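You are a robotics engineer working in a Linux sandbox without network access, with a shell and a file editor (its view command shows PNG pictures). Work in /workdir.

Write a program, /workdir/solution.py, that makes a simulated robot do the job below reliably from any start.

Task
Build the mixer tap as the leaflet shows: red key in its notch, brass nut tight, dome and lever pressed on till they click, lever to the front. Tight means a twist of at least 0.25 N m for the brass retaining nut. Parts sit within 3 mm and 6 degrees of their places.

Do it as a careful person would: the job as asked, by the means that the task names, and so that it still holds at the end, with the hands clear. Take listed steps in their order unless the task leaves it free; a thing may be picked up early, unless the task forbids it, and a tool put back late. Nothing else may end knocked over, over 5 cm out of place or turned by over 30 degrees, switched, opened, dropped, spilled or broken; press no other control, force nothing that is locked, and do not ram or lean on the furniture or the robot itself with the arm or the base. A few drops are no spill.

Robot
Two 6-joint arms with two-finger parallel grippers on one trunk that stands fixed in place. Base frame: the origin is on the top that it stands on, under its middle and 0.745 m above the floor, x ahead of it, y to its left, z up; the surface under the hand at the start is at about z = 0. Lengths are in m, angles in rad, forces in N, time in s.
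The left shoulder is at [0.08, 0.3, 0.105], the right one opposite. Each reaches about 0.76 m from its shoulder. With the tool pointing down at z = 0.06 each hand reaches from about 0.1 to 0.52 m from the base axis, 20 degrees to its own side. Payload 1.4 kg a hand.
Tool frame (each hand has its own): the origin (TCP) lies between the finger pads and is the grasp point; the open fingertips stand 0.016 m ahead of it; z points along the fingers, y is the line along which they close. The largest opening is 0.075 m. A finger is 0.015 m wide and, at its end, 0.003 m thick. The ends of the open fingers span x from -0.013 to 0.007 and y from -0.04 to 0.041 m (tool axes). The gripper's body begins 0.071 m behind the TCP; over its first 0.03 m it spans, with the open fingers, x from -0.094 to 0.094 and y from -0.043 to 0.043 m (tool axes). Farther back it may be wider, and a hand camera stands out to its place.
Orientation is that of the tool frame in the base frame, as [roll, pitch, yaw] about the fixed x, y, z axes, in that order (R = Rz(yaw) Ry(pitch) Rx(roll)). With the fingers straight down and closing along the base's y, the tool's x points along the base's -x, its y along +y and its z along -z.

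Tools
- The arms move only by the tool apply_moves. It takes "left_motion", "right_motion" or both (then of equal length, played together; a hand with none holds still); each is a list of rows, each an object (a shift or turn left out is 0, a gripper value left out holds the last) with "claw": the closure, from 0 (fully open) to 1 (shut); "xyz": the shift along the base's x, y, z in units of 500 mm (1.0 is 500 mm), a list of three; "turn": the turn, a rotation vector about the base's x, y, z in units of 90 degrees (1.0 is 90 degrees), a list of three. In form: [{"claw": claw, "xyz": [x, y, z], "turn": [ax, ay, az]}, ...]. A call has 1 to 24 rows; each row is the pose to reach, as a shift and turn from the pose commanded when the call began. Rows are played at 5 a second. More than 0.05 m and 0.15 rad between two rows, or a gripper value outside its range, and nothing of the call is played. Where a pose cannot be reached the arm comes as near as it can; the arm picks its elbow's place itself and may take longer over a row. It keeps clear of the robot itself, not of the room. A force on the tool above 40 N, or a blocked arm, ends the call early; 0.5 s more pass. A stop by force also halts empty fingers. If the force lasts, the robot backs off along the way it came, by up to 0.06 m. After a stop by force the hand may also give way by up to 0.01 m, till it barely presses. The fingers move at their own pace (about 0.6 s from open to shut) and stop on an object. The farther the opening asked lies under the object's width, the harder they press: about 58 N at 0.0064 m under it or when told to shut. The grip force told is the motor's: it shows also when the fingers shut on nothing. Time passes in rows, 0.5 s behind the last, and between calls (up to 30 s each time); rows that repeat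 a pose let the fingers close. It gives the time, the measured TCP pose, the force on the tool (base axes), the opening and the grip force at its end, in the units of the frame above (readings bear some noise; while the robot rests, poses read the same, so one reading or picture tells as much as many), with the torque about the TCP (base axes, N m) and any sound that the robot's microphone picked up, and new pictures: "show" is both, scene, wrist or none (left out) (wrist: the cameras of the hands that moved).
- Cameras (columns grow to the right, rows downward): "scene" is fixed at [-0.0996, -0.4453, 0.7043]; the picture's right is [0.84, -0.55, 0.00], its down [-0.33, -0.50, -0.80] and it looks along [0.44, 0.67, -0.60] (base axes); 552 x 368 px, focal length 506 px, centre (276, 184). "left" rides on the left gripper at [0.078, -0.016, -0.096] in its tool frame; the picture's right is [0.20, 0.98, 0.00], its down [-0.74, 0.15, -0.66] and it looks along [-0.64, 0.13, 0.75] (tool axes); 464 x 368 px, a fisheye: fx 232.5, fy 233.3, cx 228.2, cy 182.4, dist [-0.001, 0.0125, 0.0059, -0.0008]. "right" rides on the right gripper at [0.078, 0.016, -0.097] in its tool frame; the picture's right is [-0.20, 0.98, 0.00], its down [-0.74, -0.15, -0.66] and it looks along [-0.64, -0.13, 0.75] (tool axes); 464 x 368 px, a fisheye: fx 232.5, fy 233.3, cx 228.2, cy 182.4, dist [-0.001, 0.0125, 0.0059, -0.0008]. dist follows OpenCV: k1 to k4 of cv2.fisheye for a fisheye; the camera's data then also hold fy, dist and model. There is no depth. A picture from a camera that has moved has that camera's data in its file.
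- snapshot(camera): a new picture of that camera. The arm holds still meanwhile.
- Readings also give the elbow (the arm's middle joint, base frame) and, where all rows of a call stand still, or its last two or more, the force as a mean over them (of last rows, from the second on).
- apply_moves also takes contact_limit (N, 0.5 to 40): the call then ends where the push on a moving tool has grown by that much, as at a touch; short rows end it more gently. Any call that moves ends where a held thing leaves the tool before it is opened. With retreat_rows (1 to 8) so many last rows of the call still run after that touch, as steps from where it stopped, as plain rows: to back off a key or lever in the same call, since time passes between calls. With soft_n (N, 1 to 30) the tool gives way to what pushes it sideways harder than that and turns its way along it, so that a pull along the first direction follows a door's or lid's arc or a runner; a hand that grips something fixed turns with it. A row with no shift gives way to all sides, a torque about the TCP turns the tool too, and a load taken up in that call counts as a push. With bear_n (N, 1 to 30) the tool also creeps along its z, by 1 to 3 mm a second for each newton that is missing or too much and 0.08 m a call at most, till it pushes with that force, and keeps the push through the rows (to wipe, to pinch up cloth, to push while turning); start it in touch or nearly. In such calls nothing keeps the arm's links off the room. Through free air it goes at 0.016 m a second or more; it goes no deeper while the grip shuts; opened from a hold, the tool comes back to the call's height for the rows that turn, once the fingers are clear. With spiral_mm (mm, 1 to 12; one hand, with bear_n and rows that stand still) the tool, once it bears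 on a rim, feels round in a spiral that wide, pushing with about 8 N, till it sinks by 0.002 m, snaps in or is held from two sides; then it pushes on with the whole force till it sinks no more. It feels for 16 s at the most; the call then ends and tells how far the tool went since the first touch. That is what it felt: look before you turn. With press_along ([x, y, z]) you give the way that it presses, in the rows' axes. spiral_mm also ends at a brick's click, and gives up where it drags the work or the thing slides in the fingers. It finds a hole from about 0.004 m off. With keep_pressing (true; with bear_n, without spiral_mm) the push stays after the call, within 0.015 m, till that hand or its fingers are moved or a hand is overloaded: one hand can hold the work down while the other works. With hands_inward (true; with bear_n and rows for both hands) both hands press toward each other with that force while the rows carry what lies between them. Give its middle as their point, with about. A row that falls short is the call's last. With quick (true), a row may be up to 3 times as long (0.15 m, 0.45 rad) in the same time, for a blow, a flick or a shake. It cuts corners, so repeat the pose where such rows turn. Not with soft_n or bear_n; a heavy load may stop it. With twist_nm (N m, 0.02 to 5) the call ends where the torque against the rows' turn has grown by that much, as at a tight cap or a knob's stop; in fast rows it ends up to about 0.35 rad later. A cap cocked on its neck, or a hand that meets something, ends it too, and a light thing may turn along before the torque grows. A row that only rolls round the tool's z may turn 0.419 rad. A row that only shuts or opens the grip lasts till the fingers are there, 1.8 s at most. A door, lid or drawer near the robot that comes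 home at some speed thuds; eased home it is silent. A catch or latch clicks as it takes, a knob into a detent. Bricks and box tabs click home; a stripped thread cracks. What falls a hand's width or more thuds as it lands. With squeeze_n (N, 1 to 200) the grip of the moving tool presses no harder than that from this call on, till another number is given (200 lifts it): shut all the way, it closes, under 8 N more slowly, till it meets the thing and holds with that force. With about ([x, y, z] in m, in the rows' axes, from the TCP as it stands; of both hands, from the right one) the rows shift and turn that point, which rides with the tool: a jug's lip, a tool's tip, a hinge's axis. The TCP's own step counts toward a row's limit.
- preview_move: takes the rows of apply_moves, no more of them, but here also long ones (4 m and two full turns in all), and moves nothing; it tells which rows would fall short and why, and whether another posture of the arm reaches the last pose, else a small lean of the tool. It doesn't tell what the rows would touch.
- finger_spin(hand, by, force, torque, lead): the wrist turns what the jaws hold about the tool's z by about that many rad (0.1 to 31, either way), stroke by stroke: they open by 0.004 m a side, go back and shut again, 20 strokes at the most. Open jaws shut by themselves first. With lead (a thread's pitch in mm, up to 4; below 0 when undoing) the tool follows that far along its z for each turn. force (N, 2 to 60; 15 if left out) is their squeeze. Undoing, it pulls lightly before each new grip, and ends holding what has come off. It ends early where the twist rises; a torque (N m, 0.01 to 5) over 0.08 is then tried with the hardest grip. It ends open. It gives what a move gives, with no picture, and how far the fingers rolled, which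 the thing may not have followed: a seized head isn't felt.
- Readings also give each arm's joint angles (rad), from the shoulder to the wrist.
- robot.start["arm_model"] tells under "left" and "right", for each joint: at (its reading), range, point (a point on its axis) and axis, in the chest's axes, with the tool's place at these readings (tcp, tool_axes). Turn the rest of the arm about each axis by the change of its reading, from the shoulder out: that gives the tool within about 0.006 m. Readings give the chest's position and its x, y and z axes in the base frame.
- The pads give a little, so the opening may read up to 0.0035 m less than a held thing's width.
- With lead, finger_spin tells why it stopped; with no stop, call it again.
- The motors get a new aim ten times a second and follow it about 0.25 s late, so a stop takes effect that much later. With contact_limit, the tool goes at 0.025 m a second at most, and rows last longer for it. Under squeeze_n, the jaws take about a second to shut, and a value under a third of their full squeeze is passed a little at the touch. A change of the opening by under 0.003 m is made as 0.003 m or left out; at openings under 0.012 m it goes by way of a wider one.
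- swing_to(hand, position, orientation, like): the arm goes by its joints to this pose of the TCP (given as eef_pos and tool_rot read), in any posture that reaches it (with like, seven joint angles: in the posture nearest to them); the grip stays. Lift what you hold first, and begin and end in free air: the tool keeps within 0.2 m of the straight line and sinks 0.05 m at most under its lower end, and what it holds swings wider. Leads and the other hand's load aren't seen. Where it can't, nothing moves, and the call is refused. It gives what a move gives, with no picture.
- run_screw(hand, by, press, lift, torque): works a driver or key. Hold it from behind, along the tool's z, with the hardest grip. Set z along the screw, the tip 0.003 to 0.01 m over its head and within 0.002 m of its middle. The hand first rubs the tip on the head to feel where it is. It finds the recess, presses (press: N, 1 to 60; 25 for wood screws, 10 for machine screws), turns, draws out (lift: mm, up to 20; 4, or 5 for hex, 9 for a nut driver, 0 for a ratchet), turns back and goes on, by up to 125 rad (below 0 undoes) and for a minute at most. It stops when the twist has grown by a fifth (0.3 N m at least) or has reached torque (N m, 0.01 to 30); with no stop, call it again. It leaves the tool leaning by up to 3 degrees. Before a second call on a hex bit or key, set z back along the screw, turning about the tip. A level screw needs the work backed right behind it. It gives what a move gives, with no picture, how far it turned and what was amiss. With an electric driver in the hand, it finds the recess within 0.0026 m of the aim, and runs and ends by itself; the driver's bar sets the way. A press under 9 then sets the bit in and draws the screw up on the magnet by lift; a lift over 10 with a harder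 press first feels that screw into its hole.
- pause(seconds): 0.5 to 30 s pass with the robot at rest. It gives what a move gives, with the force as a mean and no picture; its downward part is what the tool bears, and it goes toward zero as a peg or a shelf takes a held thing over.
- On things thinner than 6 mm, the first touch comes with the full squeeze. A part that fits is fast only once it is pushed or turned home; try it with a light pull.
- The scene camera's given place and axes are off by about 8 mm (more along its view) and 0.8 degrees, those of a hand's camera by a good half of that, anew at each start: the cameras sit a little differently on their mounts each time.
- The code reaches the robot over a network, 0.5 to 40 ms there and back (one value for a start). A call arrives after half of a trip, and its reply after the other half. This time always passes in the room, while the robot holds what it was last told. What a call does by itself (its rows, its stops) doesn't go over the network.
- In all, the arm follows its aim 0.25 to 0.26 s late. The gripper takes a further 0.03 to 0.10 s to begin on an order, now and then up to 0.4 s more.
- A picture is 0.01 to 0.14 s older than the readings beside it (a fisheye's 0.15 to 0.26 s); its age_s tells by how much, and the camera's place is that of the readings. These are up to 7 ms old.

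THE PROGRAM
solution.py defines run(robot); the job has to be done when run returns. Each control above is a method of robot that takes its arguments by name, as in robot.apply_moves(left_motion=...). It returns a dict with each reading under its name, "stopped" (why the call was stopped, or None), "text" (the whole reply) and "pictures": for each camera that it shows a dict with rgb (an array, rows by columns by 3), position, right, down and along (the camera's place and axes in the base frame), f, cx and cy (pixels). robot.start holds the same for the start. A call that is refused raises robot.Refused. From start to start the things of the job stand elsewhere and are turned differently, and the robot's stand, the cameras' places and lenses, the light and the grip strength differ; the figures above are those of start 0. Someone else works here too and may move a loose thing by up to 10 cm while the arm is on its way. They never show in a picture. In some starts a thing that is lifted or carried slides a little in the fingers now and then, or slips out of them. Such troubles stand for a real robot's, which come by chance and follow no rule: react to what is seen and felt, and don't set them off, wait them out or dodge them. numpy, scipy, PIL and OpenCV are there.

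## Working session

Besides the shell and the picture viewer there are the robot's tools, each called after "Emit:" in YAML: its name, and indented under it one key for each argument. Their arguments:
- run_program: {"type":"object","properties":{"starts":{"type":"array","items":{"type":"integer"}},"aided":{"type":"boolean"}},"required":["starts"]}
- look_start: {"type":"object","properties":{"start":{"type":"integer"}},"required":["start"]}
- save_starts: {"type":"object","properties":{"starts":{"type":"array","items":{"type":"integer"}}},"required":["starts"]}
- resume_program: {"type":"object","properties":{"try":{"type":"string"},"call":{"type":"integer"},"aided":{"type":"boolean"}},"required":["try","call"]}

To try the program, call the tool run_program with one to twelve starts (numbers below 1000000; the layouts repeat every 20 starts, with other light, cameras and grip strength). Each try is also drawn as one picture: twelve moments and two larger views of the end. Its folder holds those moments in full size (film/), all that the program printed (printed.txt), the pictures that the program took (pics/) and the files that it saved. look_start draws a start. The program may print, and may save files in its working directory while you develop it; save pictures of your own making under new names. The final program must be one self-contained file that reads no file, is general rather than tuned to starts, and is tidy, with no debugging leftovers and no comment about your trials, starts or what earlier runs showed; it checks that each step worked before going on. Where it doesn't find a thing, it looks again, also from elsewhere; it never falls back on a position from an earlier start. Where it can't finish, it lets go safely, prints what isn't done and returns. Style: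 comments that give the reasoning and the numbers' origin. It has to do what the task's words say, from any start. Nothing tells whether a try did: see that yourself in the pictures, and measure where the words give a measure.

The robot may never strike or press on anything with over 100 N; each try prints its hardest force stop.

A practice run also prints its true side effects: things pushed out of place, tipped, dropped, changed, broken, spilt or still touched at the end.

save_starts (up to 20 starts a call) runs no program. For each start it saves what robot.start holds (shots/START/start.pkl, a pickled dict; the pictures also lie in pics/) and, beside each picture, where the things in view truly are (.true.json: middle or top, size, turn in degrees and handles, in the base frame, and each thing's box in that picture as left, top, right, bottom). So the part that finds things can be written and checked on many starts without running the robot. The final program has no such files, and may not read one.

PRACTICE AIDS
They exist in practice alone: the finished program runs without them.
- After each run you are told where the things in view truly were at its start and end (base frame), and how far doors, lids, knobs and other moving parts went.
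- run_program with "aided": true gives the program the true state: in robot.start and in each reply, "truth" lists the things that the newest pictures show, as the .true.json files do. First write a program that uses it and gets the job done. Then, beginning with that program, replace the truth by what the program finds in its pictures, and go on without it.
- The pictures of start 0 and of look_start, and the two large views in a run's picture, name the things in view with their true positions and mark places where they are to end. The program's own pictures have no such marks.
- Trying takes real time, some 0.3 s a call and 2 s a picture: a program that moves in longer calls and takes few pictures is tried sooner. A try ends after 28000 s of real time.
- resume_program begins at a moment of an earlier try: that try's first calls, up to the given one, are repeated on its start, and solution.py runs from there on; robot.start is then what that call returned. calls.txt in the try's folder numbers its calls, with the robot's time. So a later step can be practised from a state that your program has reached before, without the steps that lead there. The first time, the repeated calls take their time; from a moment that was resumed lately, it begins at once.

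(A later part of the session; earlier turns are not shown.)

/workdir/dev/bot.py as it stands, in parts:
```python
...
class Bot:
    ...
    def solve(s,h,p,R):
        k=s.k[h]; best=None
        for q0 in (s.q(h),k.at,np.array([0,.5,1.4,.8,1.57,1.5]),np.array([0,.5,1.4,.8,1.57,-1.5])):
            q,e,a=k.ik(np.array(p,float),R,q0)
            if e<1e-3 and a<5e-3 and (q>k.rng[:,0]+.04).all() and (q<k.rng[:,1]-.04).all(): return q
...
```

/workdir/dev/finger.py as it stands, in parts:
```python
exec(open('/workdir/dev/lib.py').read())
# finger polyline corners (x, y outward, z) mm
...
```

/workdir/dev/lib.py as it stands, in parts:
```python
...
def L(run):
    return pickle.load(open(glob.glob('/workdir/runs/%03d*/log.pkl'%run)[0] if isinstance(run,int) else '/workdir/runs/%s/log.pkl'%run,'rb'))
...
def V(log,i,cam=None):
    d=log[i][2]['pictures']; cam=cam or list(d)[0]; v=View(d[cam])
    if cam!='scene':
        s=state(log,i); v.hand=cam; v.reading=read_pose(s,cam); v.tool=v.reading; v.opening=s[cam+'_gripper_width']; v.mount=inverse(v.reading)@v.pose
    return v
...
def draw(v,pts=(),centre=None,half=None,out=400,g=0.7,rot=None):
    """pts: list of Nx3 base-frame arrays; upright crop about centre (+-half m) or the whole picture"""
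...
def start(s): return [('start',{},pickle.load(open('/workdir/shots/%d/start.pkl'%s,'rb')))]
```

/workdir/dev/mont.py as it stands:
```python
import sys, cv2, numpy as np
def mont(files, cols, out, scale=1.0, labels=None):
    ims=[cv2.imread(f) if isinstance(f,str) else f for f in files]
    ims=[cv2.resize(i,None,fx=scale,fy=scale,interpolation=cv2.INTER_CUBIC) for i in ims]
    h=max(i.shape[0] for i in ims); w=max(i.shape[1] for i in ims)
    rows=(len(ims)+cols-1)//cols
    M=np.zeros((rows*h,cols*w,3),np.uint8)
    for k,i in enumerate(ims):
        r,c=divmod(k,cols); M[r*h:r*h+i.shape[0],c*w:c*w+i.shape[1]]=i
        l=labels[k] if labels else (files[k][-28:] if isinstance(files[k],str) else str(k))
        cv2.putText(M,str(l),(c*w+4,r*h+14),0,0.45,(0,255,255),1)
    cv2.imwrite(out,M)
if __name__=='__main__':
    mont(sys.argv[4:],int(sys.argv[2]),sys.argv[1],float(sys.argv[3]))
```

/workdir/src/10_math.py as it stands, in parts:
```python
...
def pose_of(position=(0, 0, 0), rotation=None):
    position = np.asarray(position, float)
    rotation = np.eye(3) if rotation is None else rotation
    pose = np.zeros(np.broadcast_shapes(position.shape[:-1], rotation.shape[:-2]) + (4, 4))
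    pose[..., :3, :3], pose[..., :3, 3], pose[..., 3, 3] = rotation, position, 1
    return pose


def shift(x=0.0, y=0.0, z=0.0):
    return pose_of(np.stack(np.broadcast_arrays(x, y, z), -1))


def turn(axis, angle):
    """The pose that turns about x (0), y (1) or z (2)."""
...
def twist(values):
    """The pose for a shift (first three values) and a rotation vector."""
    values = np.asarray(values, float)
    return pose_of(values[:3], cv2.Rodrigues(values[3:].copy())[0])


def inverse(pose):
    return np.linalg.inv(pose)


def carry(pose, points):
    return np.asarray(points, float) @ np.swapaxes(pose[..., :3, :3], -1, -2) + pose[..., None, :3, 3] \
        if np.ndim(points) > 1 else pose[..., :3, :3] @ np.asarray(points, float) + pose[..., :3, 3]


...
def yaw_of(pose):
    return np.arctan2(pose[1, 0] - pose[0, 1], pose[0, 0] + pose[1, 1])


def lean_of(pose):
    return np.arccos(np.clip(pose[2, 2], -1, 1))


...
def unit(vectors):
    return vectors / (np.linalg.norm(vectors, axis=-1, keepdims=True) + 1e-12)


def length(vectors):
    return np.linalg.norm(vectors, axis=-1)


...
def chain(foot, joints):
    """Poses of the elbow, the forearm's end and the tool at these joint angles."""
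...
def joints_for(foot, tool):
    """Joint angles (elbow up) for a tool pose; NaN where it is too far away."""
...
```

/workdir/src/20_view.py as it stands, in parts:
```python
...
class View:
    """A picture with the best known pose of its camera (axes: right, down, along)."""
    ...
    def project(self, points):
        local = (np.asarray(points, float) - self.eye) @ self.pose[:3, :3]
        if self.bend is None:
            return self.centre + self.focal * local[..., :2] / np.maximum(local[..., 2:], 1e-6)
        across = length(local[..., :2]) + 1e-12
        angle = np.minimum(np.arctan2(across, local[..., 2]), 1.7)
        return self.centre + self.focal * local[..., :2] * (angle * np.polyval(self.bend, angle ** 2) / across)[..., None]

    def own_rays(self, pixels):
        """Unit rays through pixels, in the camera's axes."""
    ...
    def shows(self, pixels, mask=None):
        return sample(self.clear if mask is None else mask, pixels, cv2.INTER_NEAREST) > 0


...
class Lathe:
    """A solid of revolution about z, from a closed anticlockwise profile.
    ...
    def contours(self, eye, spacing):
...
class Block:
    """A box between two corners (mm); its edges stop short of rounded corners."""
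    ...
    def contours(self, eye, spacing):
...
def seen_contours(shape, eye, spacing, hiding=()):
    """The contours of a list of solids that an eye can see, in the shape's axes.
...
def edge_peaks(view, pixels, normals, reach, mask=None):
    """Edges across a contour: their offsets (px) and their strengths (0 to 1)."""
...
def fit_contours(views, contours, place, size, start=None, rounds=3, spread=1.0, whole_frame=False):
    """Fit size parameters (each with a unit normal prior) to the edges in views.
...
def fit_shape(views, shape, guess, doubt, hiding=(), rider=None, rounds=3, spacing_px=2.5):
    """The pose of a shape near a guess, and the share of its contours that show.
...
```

View /workdir/viz/a.png

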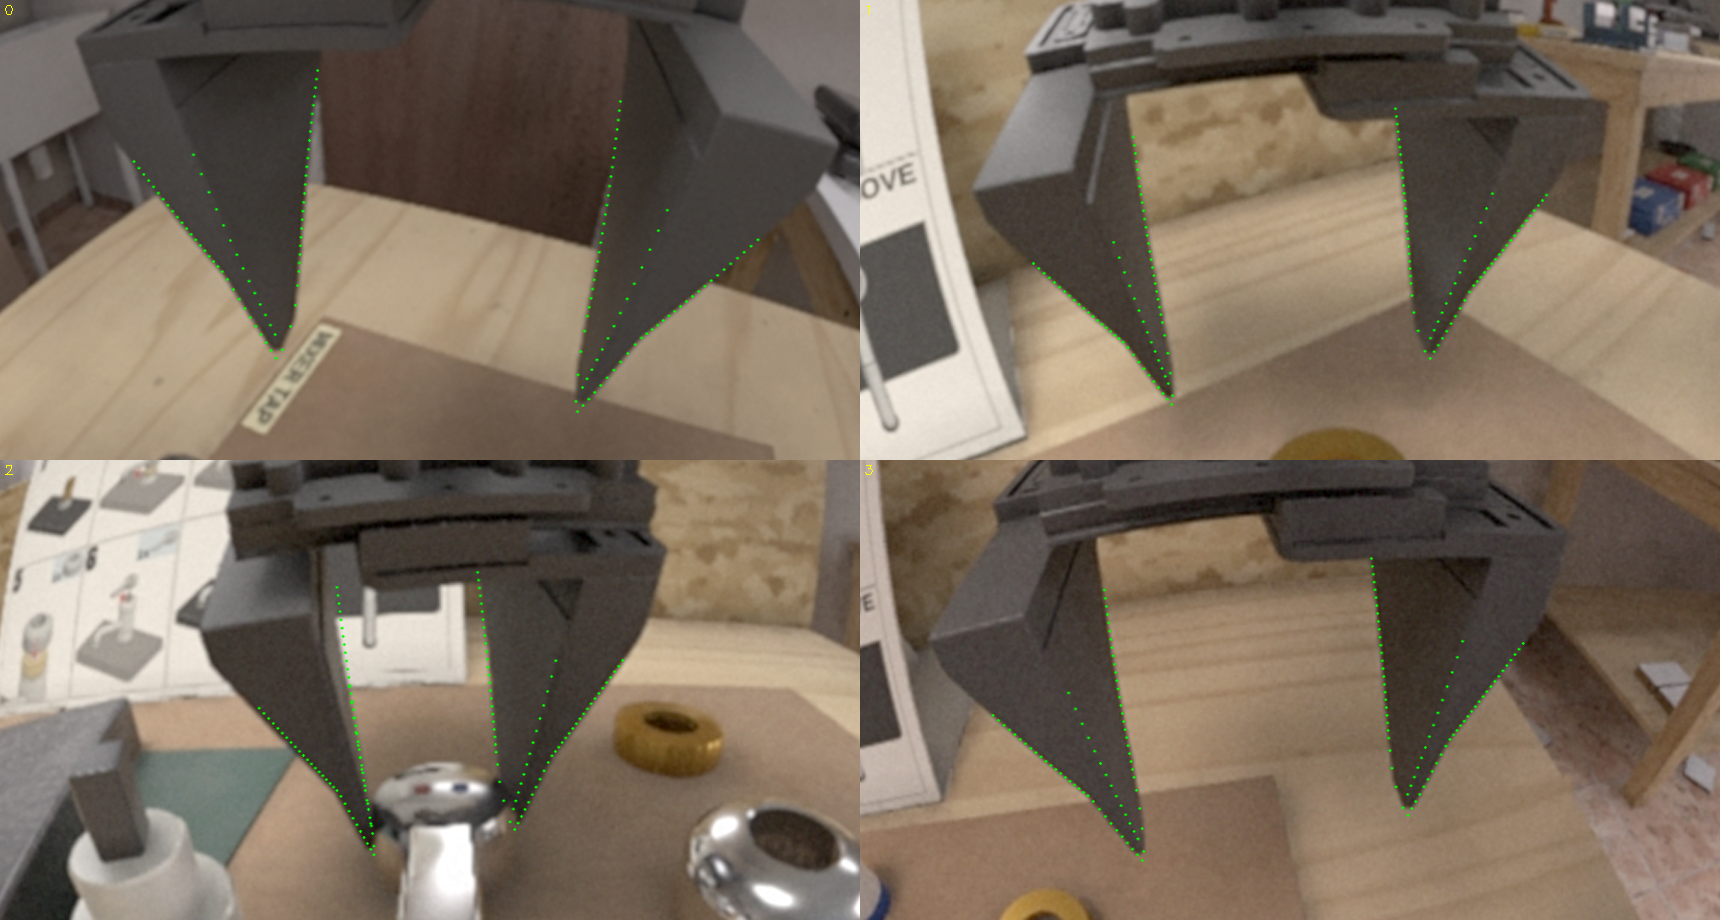

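```bash
cd /workdir; cat > src/40_calib.py <<'E'


# ---------------------------------------------------------------- the hands' true places
# The motors' readings are off by about a degree a joint and the cameras sit
# up to a centimetre from their given places. Both are measured from pictures.

# Edges of one finger as its camera sees them (mm, tool axes, y from the pad
# outward), each with the number of points to match.
FINGER_EDGES = [((-12, 0, 4.6), (-43.5, 0, -40.5), 24), ((-12, 0, 4.6), (-4.9, 0, 12.4), 2),
                ((-4.9, 0, 12.4), (8.3, 0.3, 16), 2), ((8.3, 0.3, 16), (7.8, 6.2, -14.8), 10),
                ((7.8, 6.2, -14.8), (8.8, 17.9, -45.5), 20), ((5.6, 0, 9.5), (11.4, 0, -50.5), 14)]
# The finger's end and its root as convex pieces, and the rail it runs on.
FINGER_PIECES = [[(8, 0, 16), (-5, 0, 12.5), (-12, 0, 4.6), (-26, 0, -15), (8, 6.2, -15), (8, 0, -15)],
                 [(-26, 0, -15), (8, 6.2, -15), (8, 0, -15), (-64, 0, -70), (13, 0, -72), (13, 30, -72), (9, 26, -60)]]
RAIL = list(itertools.product((-70, 20), (-62, 62), (-66, -140)))


def both_fingers(points, opening):
    return np.vstack([points + [0, opening / 2, 0], points * [1, -1, 1] - [0, opening / 2, 0]])


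def pairs_between(corners, count):
    """Points on all lines between the corners (mm) of a convex piece."""
    part = np.linspace(0, 1, count)[:, None]
    return np.vstack([a + part * (b - a) for a, b in itertools.combinations(np.array(corners) * MM, 2)])


class Hand:
    """What is known of one arm: where its tool and camera truly are for a reading."""

    def __init__(self, side, start):
        self.side = side
        first_axis = np.array(start["arm_model"][side]["point"][0]) + start["chest position"]
        self.foot = np.array([first_axis[0], first_axis[1], start["chest position"][2] - SHOULDER[2]])
        self.mount = inverse(self.reading(start)) @ View(start["pictures"][side]).pose
        self.offsets, self.sag = np.zeros(6), np.zeros(3)

    def reading(self, reply):
        rotation = Rotation.from_euler("xyz", reply[self.side + "_tool_rot"]).as_matrix()
        return pose_of(reply[self.side + "_eef_pos"], rotation)

    def joint_error(self, joints):
        """True minus read angles: fixed offsets, and sag with the weight's lever arm."""
        pitch = np.cumsum(joints[..., 1:4], -1)
        hand = -0.15 * np.sin(pitch[..., 2])
        fore = hand + FOREARM[0] * np.cos(pitch[..., 1]) + FOREARM[2] * np.sin(pitch[..., 1])
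        levers = np.stack([fore + UPPER_ARM * np.sin(pitch[..., 0]), fore, hand], -1)
        error = self.offsets + 0 * joints
        error[..., 1:4] += self.sag * levers
        return error

    def true_tool(self, reading):
        joints = joints_for(self.foot, reading)
        return chain(self.foot, joints + self.joint_error(joints))[2]

    def joints_to_reach(self, tool):
        """The joint readings at which the tool truly has this pose."""
        joints = joints_for(self.foot, tool)
        return joints - self.joint_error(joints)

    def place(self, view):
        """Give a picture of this hand's camera its pose, and mask the fingers in it."""
        view.tool = self.true_tool(view.reading)
        view.pose = view.tool @ self.mount
        pieces = [pairs_between(RAIL, 12)]
        for piece in FINGER_PIECES:
            pieces += np.split(both_fingers(pairs_between(piece, 6), view.opening), 2)
        covered = np.zeros_like(view.in_frame)
        for piece in pieces:
            outline = cv2.convexHull(np.rint(view.project(carry(view.tool, piece))).astype(np.int32))
            cv2.fillConvexPoly(covered, outline, 1)
        view.clear = view.in_frame * (1 - cv2.dilate(covered, np.ones((5, 5), np.uint8)))

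    def find_mount(self, views):
        """Shift the camera on its mount till the fingers' edges lie where the views show them."""
        points, directions = [], []
        for first, last, count in FINGER_EDGES:
            first, last = np.array(first) * MM, np.array(last) * MM
            points.append(first + (np.arange(count)[:, None] + 0.5) / count * (last - first))
            directions.append(np.tile(unit(last - first), (count, 1)))
        points, directions = np.vstack(points), np.vstack(directions)
        for view in views:
            self.place(view)
        doubt = 6 * MM
        x, support = fit_contours(
            views, lambda view, x: (both_fingers(points, view.opening), both_fingers(directions, 0)),
            lambda view, x, places: carry(view.tool, places - x * doubt), 3, whole_frame=True)
        self.mount = shift(*x * doubt) @ self.mount
        for view in views:
            self.place(view)
        return np.concatenate(support).mean()


def features_of(view):
    """Rays (camera axes) and descriptors of the picture's distinctive spots."""
    grey = (255 * (view.tones[..., 0] / 255) ** 0.6).astype(np.uint8)
    grey = cv2.createCLAHE(2.0, (6, 6)).apply(grey)
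    mask = cv2.erode(view.clear, np.ones((9, 9), np.uint8))
    spots, descriptors = cv2.SIFT_create(700, contrastThreshold=0.012).detectAndCompute(grey, mask)
    if len(spots) < 2:
        return np.zeros((2, 3)), np.zeros((2, 128))
    # OpenCV's SIFT works on a doubled picture and reports 0.25 px too much.
    return view.own_rays(np.array([spot.pt for spot in spots]) - 0.25), unit(np.sqrt(descriptors))


def matched_rays(views):
    """Rows of (view, other view, ray, other ray) that seem to show the same spot."""
    features = [features_of(view) for view in views]
    rows = [np.zeros((0, 8))]
    for i, j in itertools.combinations(range(len(views)), 2):
        likeness = features[i][1] @ features[j][1].T
        best = likeness.argmax(1)
        second, first = np.sqrt(2.0001 - 2 * np.partition(likeness, -2, 1)[:, -2:].T)
        own = np.flatnonzero((likeness.argmax(0)[best] == np.arange(len(best))) & (first < 0.78 * second))
        a, b = features[i][0][own], features[j][0][best[own]]
        base = views[j].eye - views[i].eye
        skew = (np.cross(unit(base), a @ views[i].pose[:3, :3].T) * (b @ views[j].pose[:3, :3].T)).sum(1)
        keep = np.flatnonzero(np.abs(skew) < 0.15)
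        if len(keep) >= 8 and length(base) > 0.02:
            keep = keep[np.argsort(first[own][keep])[:80]]
            rows.append(np.column_stack([np.tile([i, j], (len(keep), 1)), a[keep], b[keep]]))
    return np.vstack(rows)


SAG = np.array([0.02, 0.0, 0.02])
SAG_DOUBT = np.array([0.02, 0.02, 0.05])


def calibrate(hands, views):
    """Fit the joints' offsets so that the rays to the same spot meet in all views.

    Each camera may also turn a little about the fingertips, which find_mount
    has pinned, and each view has the play of the joints (0.1 degree) to itself.
    Returns the number of matches that then agree within a pixel.
    """
    rows = matched_rays(views)
    if len(rows) < 100:
        return 0
    first, second = rows[:, :2].T.astype(int)
    mounts = [hand.mount for hand in hands]
    joints = np.array([joints_for(view.hand.foot, view.reading) for view in views])
    doubt = np.r_[np.full(6, 1.2 * DEG), SAG_DOUBT, np.full(3, 0.5 * DEG)]
    shared = len(hands) * len(doubt)

    def cameras(x):
        poses = np.zeros((len(views), 4, 4))
        for hand, mount, values in zip(hands, mounts, x[:shared].reshape(len(hands), -1) * doubt):
            hand.offsets, hand.sag = values[:6], SAG + values[6:9]
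            hand.mount = twist(np.r_[0, 0, 0, values[9:]]) @ mount
            own = np.array([view.hand is hand for view in views])
            play = x[shared:].reshape(-1, 6)[own] * 0.1 * DEG if len(x) > shared else 0
            poses[own] = chain(hand.foot, joints[own] + hand.joint_error(joints[own]) + play)[2] @ hand.mount
        return poses

    def misses(x):
        poses = cameras(x)
        a = np.einsum("nij,nj->ni", poses[first, :3, :3], rows[:, 2:5])
        b = np.einsum("nij,nj->ni", poses[second, :3, :3], rows[:, 5:8])
        base = unit(poses[second, :3, 3] - poses[first, :3, 3])
        across_a, across_b = np.cross(base, a), np.cross(base, b)
        return (across_a * b).sum(1) / np.sqrt((across_a ** 2 + across_b ** 2).sum(1)) * views[0].focal[0]

    def residuals(x, tolerance):
        miss = misses(x) / tolerance
        return np.r_[np.sign(miss) * np.sqrt(np.log1p(miss ** 2)), x]

    x = np.zeros(shared)
    for tolerance in (8, 4, 2, 1):
        x = least_squares(residuals, x, args=(tolerance,), max_nfev=8).x
    x = least_squares(residuals, np.r_[x, np.zeros(6 * len(views))], args=(0.6,), max_nfev=8).x
    agreeing = int((np.abs(misses(x)) < 1).sum())
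    for view, pose in zip(views, cameras(x)):
        view.hand.place(view)
        view.pose, view.tool = pose, pose @ inverse(view.hand.mount)
    return agreeing
E
cat > src/30_parts.py <<'E'


# ---------------------------------------------------------------- the parts
# Sizes in mm, measured in close pictures. Each part's origin is the middle of
# its underside, and its front (tube, key, blade, notch) points along -y.

BOARD_Z = 9 * MM
SLAB_Z = 41 * MM
SLAB = [Block((-125, -130, -133), (125, 40, -103), rounded=10)]
BODY = [Lathe([(0, -103), (28, -103, 1), (28, -99, 1), (25, -98), (25, -82, 1), (21, -82, 1), (21, 0, 1),
               (18.2, 0, 1), (18.2, -30, 1), (0, -30)])]
SPOUT = [Lathe([(21.5, 0, 1), (25.5, 0, 1), (25.5, 62, 1), (21.5, 62, 1)]),
         rod((0, -25, 36), (0, -160, 79), 11)]
CARTRIDGE = [Lathe([(0, 0), (17.5, 0, 1), (17.5, 7, 1), (17.5, 34, 1), (11.5, 34, 1), (11.5, 47, 1), (0, 47)]),
             Block((-4.5, -4.5, 47), (4.5, 4.5, 67)), Block((-3, -20.5, 21), (3, -17, 31))]
NUT = [Lathe([(21.5, 0, 1), (24, 0, 1), (24, 14, 1), (12.3, 14, 1), (12.3, 11, 1), (21.5, 11)])]
DOME = [Lathe([(25, 0, 1), (28, 0, 1), (28, 16), (27, 20), (24, 24), (19, 27), (13.5, 28, 1), (13.5, 20, 1), (25, 16)])]
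LEVER = [Lathe([(0, 0), (20.5, 0, 1), (20.5, 18), (19, 22), (14, 25.5), (7, 27), (0, 27.5)]),
         Block((-9, -83, -3), (9, 0, 3), shift(0, -0.019, 0.019) @ turn(0, -0.11))]
E
cat >> dev/lib.py <<'E'
def HV(log,i,hands,cam=None):
    v=V(log,i,cam); v.hand=hands[v.hand]; v.hand.place(v); v.i=i; return v
def calib(log,idx,st=None):
    hands={h:Hand(h,st or log[0][2]) for h in('left','right')}
    views=[HV(log,i,hands,h) for i in idx for h in (log[i][2].get('pictures') or {}) if h!='scene']
    q=[hd.find_mount([v for v in views if v.hand is hd][:6]) for hd in hands.values()]
    n=calibrate(list(hands.values()),views)
    return hands,views,q,n
E
cat > /tmp/t.py <<'E'
exec(open('dev/lib.py').read())
t=time.time(); log=L(4); hands,views,q,n=calib(log,range(90)); print(q,n,time.time()-t)
for h in hands.values(): print(h.offsets/DEG,h.sag,h.mount[:3,3])
W={v.i:v for v in views if v.i}
pickle.dump({v.i:v.pose for v in views if v.i},open('dev/poses4.pkl','wb'))
pickle.dump({k:h.__dict__ for k,h in hands.items()},open('dev/hands0.pkl','wb'))
B=shift(.337,.249,.144)@turn(2,-67*DEG)@shift(y=.045)
vs=[W[i] for i in (13,19,22,25,33,42,45)]
B2,s=fit_shape(vs,SLAB+BODY,B,[.005,.005,.003,0,0,.03]); print(B2[:3,3],yaw_of(B2)/DEG,s)
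mont([draw(v,[outline(v,SLAB+BODY,B2)],carry(B2,[0,-.01,-.07]),.09,600) for v in (W[19],W[45],W[33])]+[draw(v,[outline(v,SLAB+BODY,B2)],out=600)[:,78:678] for v in (W[19],W[42],W[45])],3,'viz/a.png')
E
python3 /tmp/t.py
```

```text
[np.float64(0.6207532021820621), np.float64(0.6526544851584304)] 3034 6.189499855041504
[ 0.2129  0.3398 -0.6504 -0.7782 -0.1853 -0.5337] [0.0143 0.003  0.0255] [ 0.0694 -0.0155 -0.0901]
[ 0.8577  0.0503 -0.7821 -1.5575 -1.1177 -0.4485] [ 0.0232 -0.0045 -0.0167] [ 0.0823  0.0188 -0.1067]
[0.3838 0.2672 0.1408] -67.33115769473069 0.36707546674848573
```

View /workdir/viz/a.png

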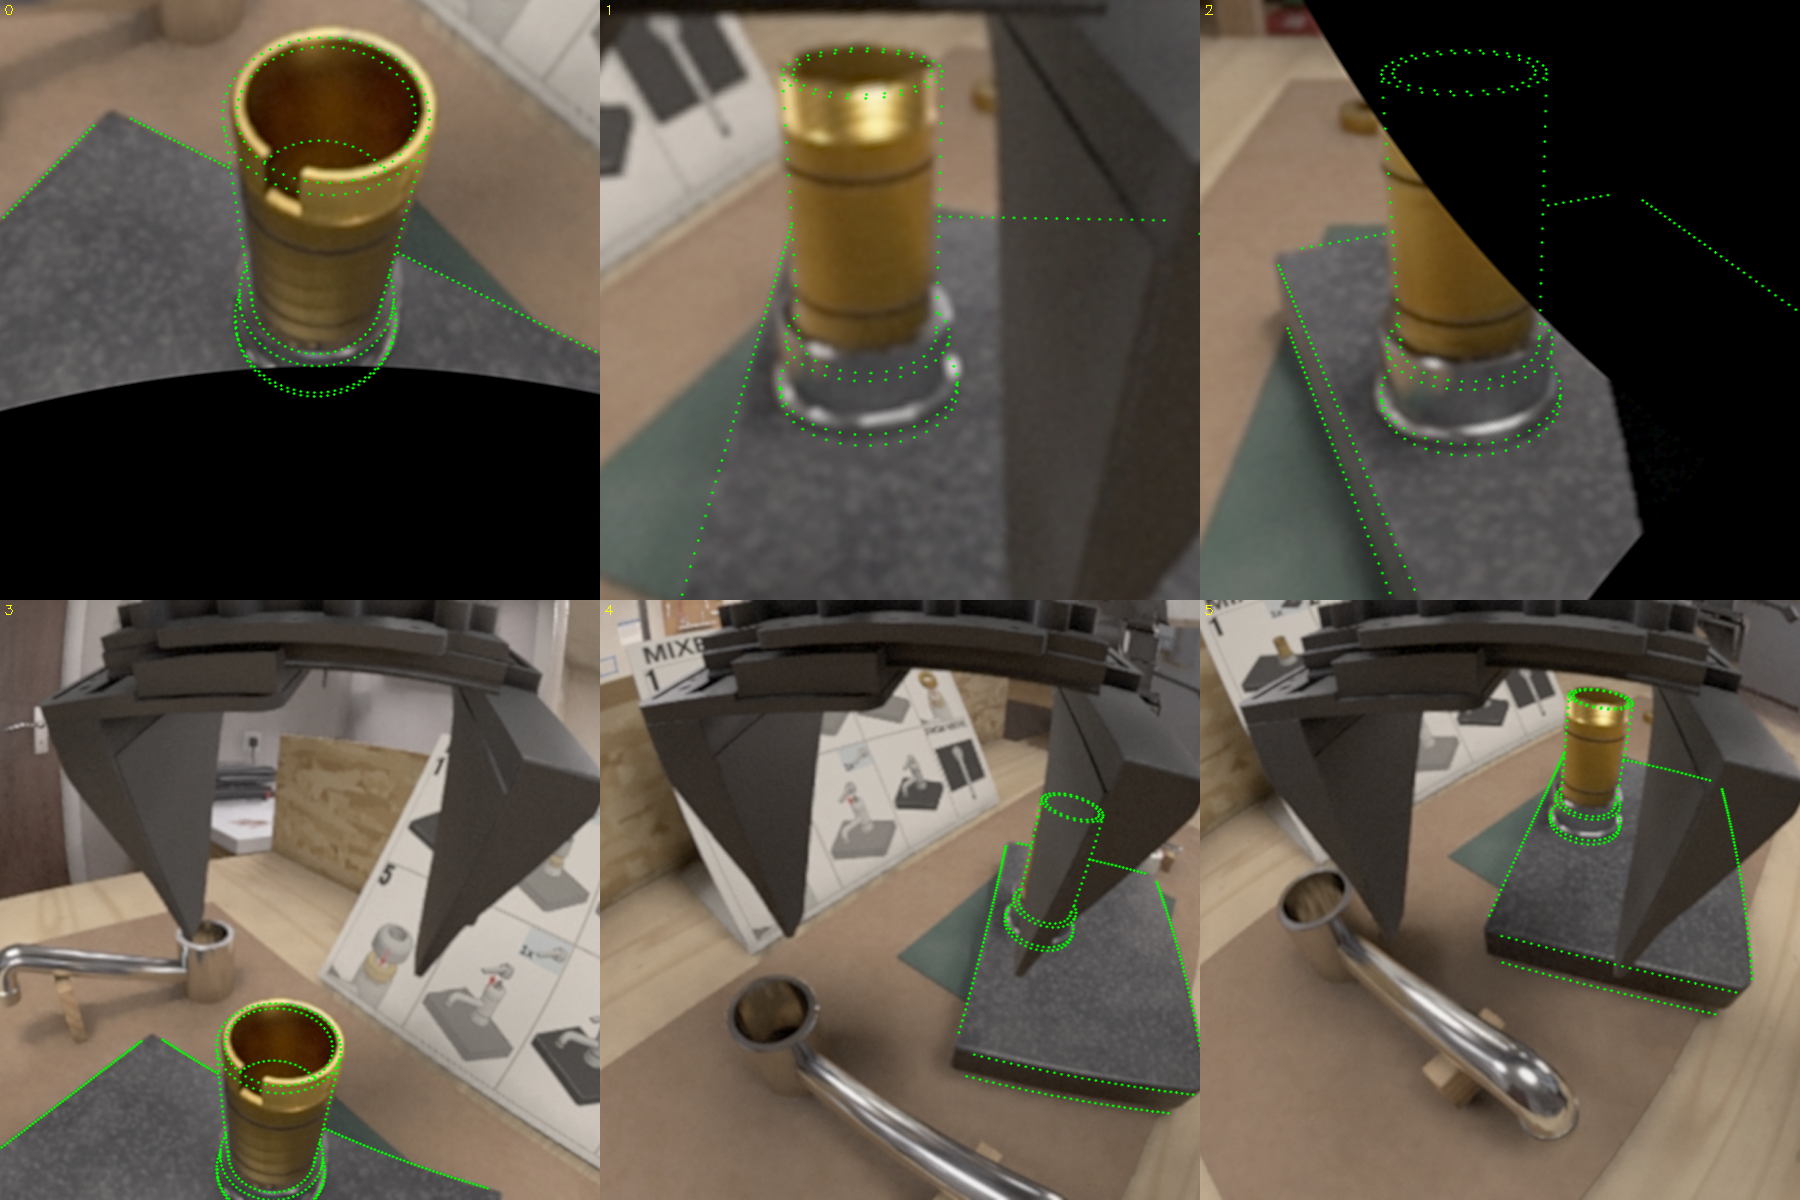

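```bash
cd /workdir; cat > dev/dims.py <<'E'
exec(open('/workdir/dev/lib.py').read())
from scipy.spatial import cKDTree
def fit_dims(build,d0,sig,groups,blurs=(3,2,1.5,1,0.8),pv=(0.0007,0.002),verbose=True):
    """groups: list of (views, pose, doubt6, rider). each view has own small error pv. returns dims, poses per view"""
    keys=[k for k in d0 if sig.get(k,sig['*'])>0]; S=np.array([sig.get(k,sig['*']) for k in keys])
    items=[(g,v) for g,G in enumerate(groups) for v in G[0]]
    nd=len(keys); ng=len(groups); x=np.zeros(nd+6*ng+6*len(items)); PV=np.repeat(pv,3)
    def dims(x): return dict(d0,**{k:d0[k]+s*a for k,s,a in zip(keys,S,x)})
    def pose(x,n):
        g,v=items[n]; G=groups[g]
        T=G[1]@twist(x[nd+6*g:nd+6*g+6]*np.array(G[2],float))
        if len(G)>3 and G[3]: T=v.tool@T
        return T@twist(x[nd+6*ng+6*n:][:6]*PV)
    def allc(shape,e,sp):
        o=[]
        for s in shape:
            p,d=s.contours(carry(inverse(s.pose),e),sp); o.append((carry(s.pose,p),d@s.pose[:3,:3].T))
        return np.vstack([a for a,b in o]),np.vstack([b for a,b in o])
    for blur in blurs:
        sh=build(dims(x)); pert=[]
        for k in range(nd):
            y=x.copy(); y[k]+=0.02/S[k]; pert.append(build(dims(y)))
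        A=[];b=[];sup=[]
        for n,(g,v) in enumerate(items):
            T=pose(x,n); e=carry(inverse(T),v.eye); sp=2*length(e)/v.focal[0]
            p,d=seen_contours(sh,e,sp); u=v.project(carry(T,p)); k=v.shows(u); p,d,u=p[k],d[k],u[k]
            if len(p)<5: continue
            t=unit(v.project(carry(T,p+d*1e-4))-u); N=np.c_[t[:,1],-t[:,0]]
            o,s=edge_peaks(v,u,N,np.ceil(3*blur)); s=s*np.exp(-.5*(o/blur)**2); j=s.argmax(1); r=np.arange(len(j)); w=np.sqrt(s[r,j]); sup.append(s[r,j].mean())
            J=np.zeros((len(p),len(x)))
            def foot(shape):
                q,dq=allc(shape,e,sp/3); i=cKDTree(np.c_[q,np.abs(dq)*.002]).query(np.c_[p,np.abs(d)*.002])[1]; q,dq=q[i],dq[i]
                return v.project(carry(T,q+dq*((p-q)*dq).sum(1)[:,None]))
            u0=foot(sh)
            for k in range(nd): J[:,k]=np.clip(((foot(pert[k])-u0)*N).sum(1)/0.02,-4,4)*S[k]
            for k in list(range(nd+6*g,nd+6*g+6))+list(range(nd+6*ng+6*n,nd+6*ng+6*n+6)):
                y=x.copy(); y[k]+=1e-3; J[:,k]=((v.project(carry(pose(y,n),p))-u)*N).sum(1)/1e-3
            A.append(J*w[:,None]); b.append(o[r,j]*w)
        A=np.vstack(A); b=np.concatenate(b); H=A.T@A+np.eye(len(x))
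        x=x+np.linalg.solve(H,A.T@b-x)
    sd=np.sqrt(np.diag(np.linalg.inv(H)))[:nd]*S; D=dims(x)
    if verbose: print(' '.join('%s=%.2f(%.2f)'%(k,D[k],s) for k,s in zip(keys,sd)),'support',np.round(sup,2))
    return D,[pose(x,n) for n in range(len(items))],[v for g,v in items]
def load0():
    hands={}
    for k,d in pickle.load(open('dev/hands0.pkl','rb')).items(): hands[k]=Hand.__new__(Hand); hands[k].__dict__.update(d)
    log=L(4); W={}
    for i,p in pickle.load(open('dev/poses4.pkl','rb')).items():
        v=W[i]=HV(log,i,hands); v.pose=p; v.tool=p@inverse(v.hand.mount)
    return hands,W
E
cat > /tmp/t.py <<'E'
exec(open('dev/dims.py').read())
hands,W=load0()
def body(d):
    return [Block((-125,d['back']-170,-133),(125,d['back'],-d['H']),rounded=12),
     Lathe([(0,-d['H']),(d['rf'],-d['H'],1),(d['rf'],-d['H']+3),(d['rc'],-d['H']+5),(d['rc'],-d['hc'],1),(d['rb'],-d['hc'],1),(d['rb'],-d['o2'],1),(d['rb'],-d['o1'],1),(d['rb'],-d['ht'],1),(d['rt'],-d['ht']+.3),(d['rt'],-.5,1),(d['ri'],-.5,1),(d['ri'],-d['dep'],1),(0,-d['dep'])])]
d0=dict(back=40,H=103,rf=28,rc=25,hc=82,rb=20.5,o2=72,o1=28,ht=15,rt=21,ri=18.2,dep=30)
B=shift(.385,.268,.144)@turn(2,-67*DEG)
vs=[W[i] for i in (7,13,16,19,22,25,33,42,45)]
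B,_=fit_shape(vs,body(d0)[1:],B,[.004,.004,.002,0,0,0]); print(B[:3,3])
D,T,vv=fit_dims(body,d0,{'*':2},[(vs,B,[.003,.003,.003,.005,.005,.02])],blurs=(3,3,2,2,1.5,1,1,.8,.8)); print(T[3][:3,3],yaw_of(T[3])/DEG,lean_of(T[3])/DEG)
mont([draw(vv[k],[outline(vv[k],body(D),T[k],5)],carry(T[k],[0,0,-.04]),.06,480) for k in (2,3,5,8)],4,'viz/a.png')
S=shift(.445,.46,.009)@turn(2,-90*DEG)
vs=[W[i] for i in (19,30,33,36,39,42,45)]
def spout(d): return [Lathe([(d['ri'],0,1),(d['ro'],0,1),(d['ro'],d['h'],1),(d['ri'],d['h'],1)]),rod((0,-27,d['z0']),(0,-150,d['z1']),d['rt'])]
d0=dict(ri=21.3,ro=25.5,h=62,z0=38,z1=76,rt=11)
S,s=fit_shape(vs,spout(d0)[:1],S,[.006,.006,.003,0,0,0]); print(S[:3,3],s)
D,T,vv=fit_dims(spout,d0,{'*':2,'z0':6,'z1':6,'h':4},[(vs,S,[.003,.003,.001,.005,.005,.02])],blurs=(6,5,4,3,2,2,1.5,1,1,.8,.8)); print(T[3][:3,3],yaw_of(T[3])/DEG,lean_of(T[3])/DEG)
mont([draw(vv[k],[outline(vv[k],spout(D),T[k],5)],carry(T[k],[0,-.08,.05]),.12,600)[100:500] for k in (0,2,3,4,5,6)],3,'viz/b.png')
E
time python3 /tmp/t.py
```

```text
[0.3856 0.2672 0.1425]
back=39.38(0.10) H=105.59(0.14) rf=28.43(0.08) rc=26.59(0.07) hc=76.96(0.19) rb=20.85(0.04) o2=68.24(0.22) o1=27.72(0.16) ht=14.96(0.17) rt=20.60(0.05) ri=17.97(0.05) dep=35.00(0.15) support [0.79 0.55 0.87 0.74 0.66 0.52 0.65 0.75 0.7 ]
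[0.3861 0.2675 0.1426] -67.16719782173213 0.6755930834918382
[0.45   0.4617 0.0054] 0.4036563438196136
ri=21.45(0.08) ro=25.52(0.09) h=51.68(0.34) z0=23.34(0.47) z1=75.09(0.81) rt=8.18(0.05) support [0.53 0.73 0.62 0.69 0.69 0.59 0.48]
[0.4501 0.4632 0.0136] -89.39733262003051 0.4395939875213164
real	0m9.187s
user	0m10.648s
sys	0m0.291s
```

View /workdir/viz/a.png

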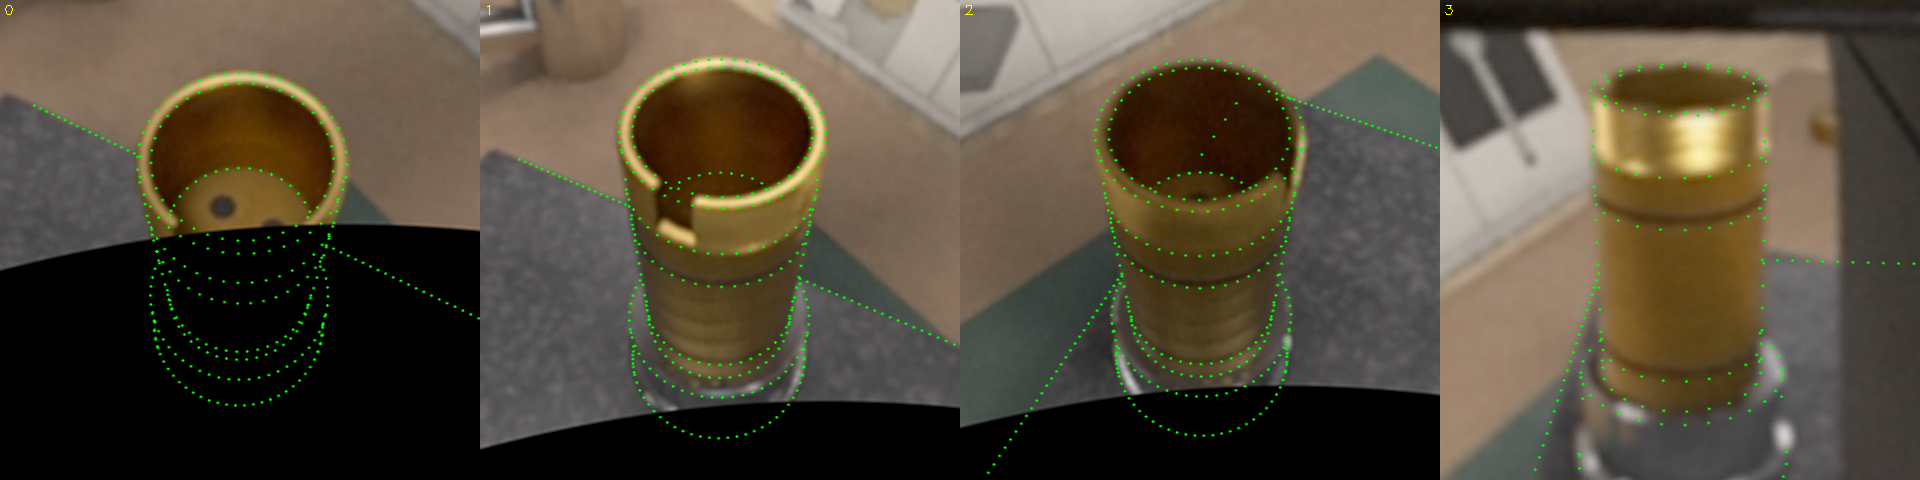

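View /workdir/viz/b.png

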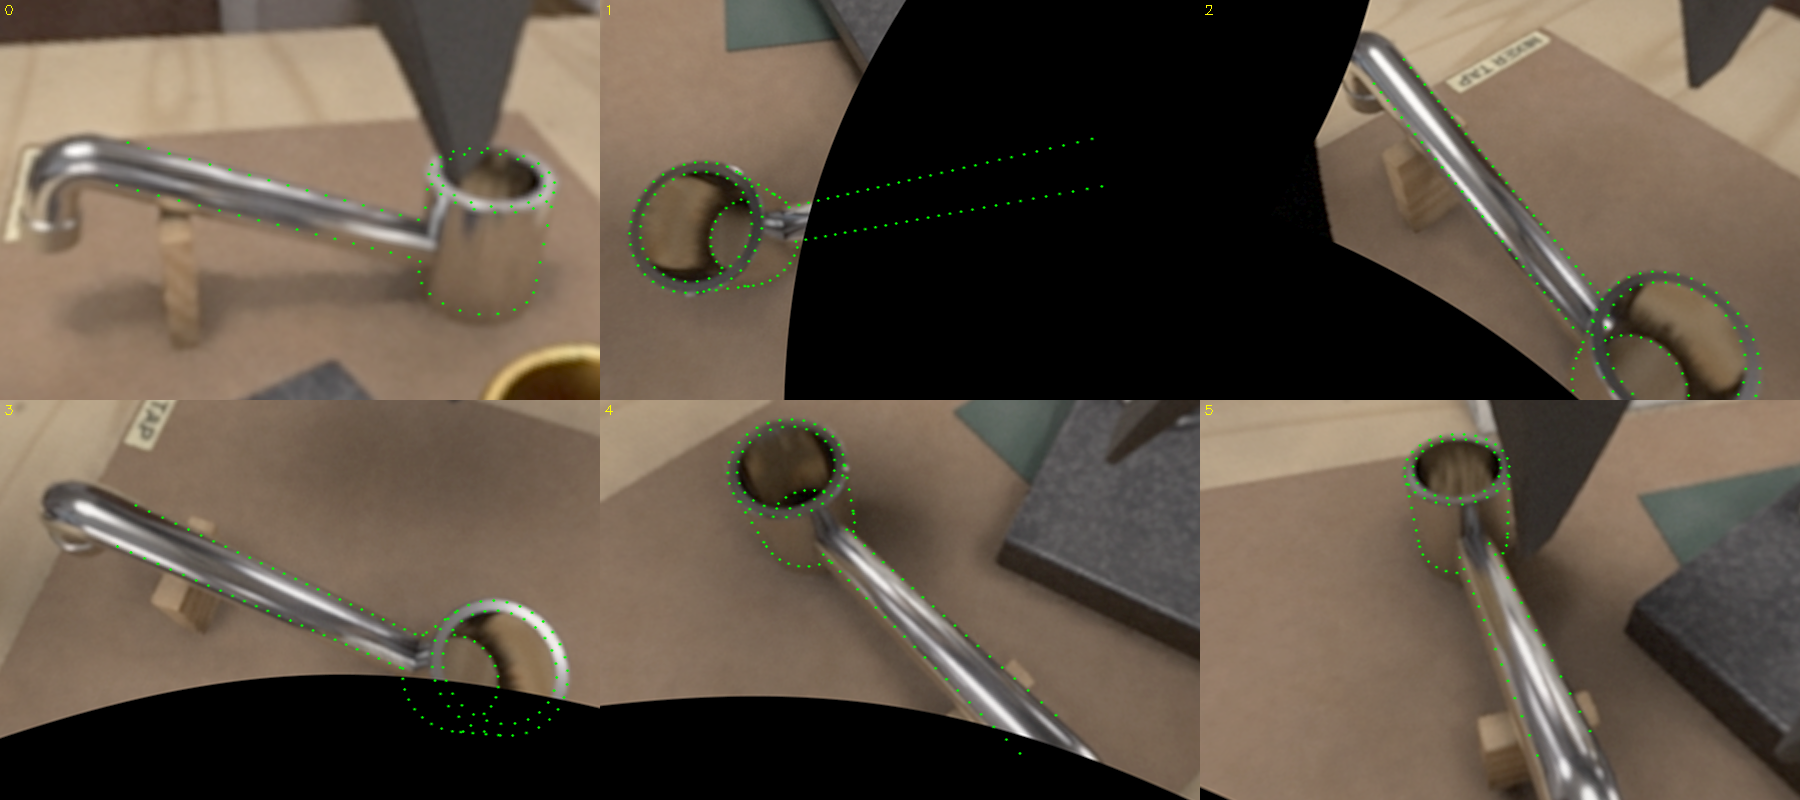

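```bash
cd /workdir
cat > /tmp/t.py <<'E'
exec(open('dev/dims.py').read())
hands,W=load0(); l5=L(5)
def nut(d): return [Lathe([(d['rb'],0,1),(d['ro'],0,1),(d['ro'],d['h'],1),(d['ri'],d['h'],1),(d['ri'],d['h']-d['t'],1),(d['rb'],d['h']-d['t'])])]
def dome(d): return [Lathe([(d['rb'],0,1),(d['ro'],0,1),(d['ro'],d['h0']),(d['r1'],d['h0']+3),(d['r2'],22),(21,d['h3']),(17,d['h4']),(d['ri'],d['h'],1),(d['ri'],d['hb'],1),(d['rb'],d['hb']-2)])]
def lever(d): return [Lathe([(0,0),(d['ro'],0,1),(d['ro'],d['h0']),(d['r1'],d['h0']+3),(14,d['h3']),(7,d['h4']),(0,d['h4']+.3)]),Block((-d['w'],-d['l'],-d['t']),(d['w'],0,d['t']),shift(0,-.02,d['zb']*MM)@turn(0,-d['a']/100))]
def cart(d): return [Lathe([(0,0),(d['ro'],0,1),(d['ro'],d['hb'],1),(d['ro'],d['h1'],1),(d['rc'],d['h1'],1),(d['rc'],d['h2'],1),(0,d['h2'])]),Block((-d['s'],-d['sy'],d['h2']),(d['s'],d['sy'],d['h'])),Block((-d['kw'],-d['kr'],d['k0']),(d['kw'],-17,d['k1']))]
ims=[]
for f,d0,T,I,held,fix in ((nut,dict(rb=21.5,ro=24,h=14,ri=12.3,t=3),shift(.455,-.09,.009),(52,55,58,61,64),(28,32),{'rb':0}),
  (dome,dict(rb=25,ro=28,h0=15,r1=27.5,r2=25,h3=25,h4=27,ri=13.5,h=28,hb=20),shift(.355,-.09,.009),(61,64,67,73),(54,58),{'rb':0}),
  (lever,dict(ro=20.5,h0=17,r1=19.5,h3=24,h4=26,w=9,l=82,t=3,zb=19,a=11),shift(.3845,0,.009)@turn(2,-90*DEG),(70,73,76,61,67,87),(80,84),{}),
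  (cart,dict(ro=17.5,hb=7,h1=35,rc=11.5,h2=48,s=4.5,sy=4.5,h=67,kw=3,kr=20.5,k0=21,k1=31),shift(.3235,.0577,.010)@turn(2,-64*DEG),(81,84,87,70),(),{})):
    vs=[W[i] for i in I]; tl=.08 if f is cart else 0
    T2,s=fit_shape(vs,f(d0),T,[.005,.005,.003,tl,tl,.05 if f in(lever,cart) else 0]); print(f.__name__,(T2-T)[:3,3],s)
    G=[(vs,T2,[.002,.002,.002,.01,.01,.02])]
    if held:
        hv=[HV(l5,i,hands) for i in held]; g=inverse(hv[0].tool)@pose_of([*hv[0].tool[:2,3],T2[2,3]],T2[:3,:3])
        g,s=fit_shape(hv,f(d0),g,[.005,.005,.003,.02,.02,.05 if f is lever else 0],rider=lambda v:v.tool); print(' held',g[:3,3],s)
        G.append((hv,g,[.002,.002,.002,.02,.02,.02],True))
    D,TT,vv=fit_dims(f,d0,dict({'*':1},**fix),G,blurs=(2,2,1.5,1.5,1,1,.8,.8))
    for k in (0,1,2,-2,-1): ims.append(draw(vv[k],[outline(vv[k],f(D),TT[k],4)],carry(TT[k],[0,-.025*(f is lever),.03 if f is cart else .012]),{nut:.033,dome:.037,lever:.06,cart:.04}[f],360))
mont(ims,5,'viz/a.png')
E
time python3 /tmp/t.py
```

```text
nut [ 0.0076  0.0019 -0.0029] 0.42830299471866295
 held [ 0.0051 -0.0006  0.0204] 0.5811958781884689
ro=23.59(0.10) h=12.92(0.12) ri=11.69(0.07) t=3.03(0.13) support [0.77 0.69 0.8  0.74 0.65 0.74 0.66]
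dome [0.0075 0.0008 0.0006] 0.2948833350122196
 held [ 0.0089 -0.0001  0.0232] 0.436697002620012
ro=27.69(0.13) h0=14.17(0.32) r1=26.37(0.14) r2=25.38(0.19) h3=23.56(0.17) h4=26.73(0.24) ri=12.34(0.06) h=27.99(0.16) hb=19.64(0.21) support [0.59 0.49 0.61 0.52 0.5  0.61]
lever [ 0.0078  0.0025 -0.0006] 0.347824951823501
 held [-0.0002 -0.0015  0.0315] 0.4529114435219237
ro=20.15(0.13) h0=18.93(0.37) r1=19.45(0.31) h3=24.83(0.53) h4=25.92(0.93) w=8.77(0.05) l=82.02(0.37) t=2.44(0.09) zb=19.98(0.32) a=11.25(0.66) support [0.52 0.4  0.51 0.5  0.55 0.66 0.55 0.53]
cart [0.0063 0.0045 0.0013] 0.4040128880402481
ro=17.85(0.10) hb=8.97(0.28) h1=32.62(0.28) rc=11.76(0.08) h2=47.82(0.32) s=4.08(0.07) sy=4.86(0.10) h=64.81(0.37) kw=2.79(0.11) kr=20.20(0.17) k0=20.65(0.49) k1=31.18(0.41) support [0.73 0.68 0.62 0.73]
real	0m6.926s
user	0m9.979s
sys	0m0.404s
```

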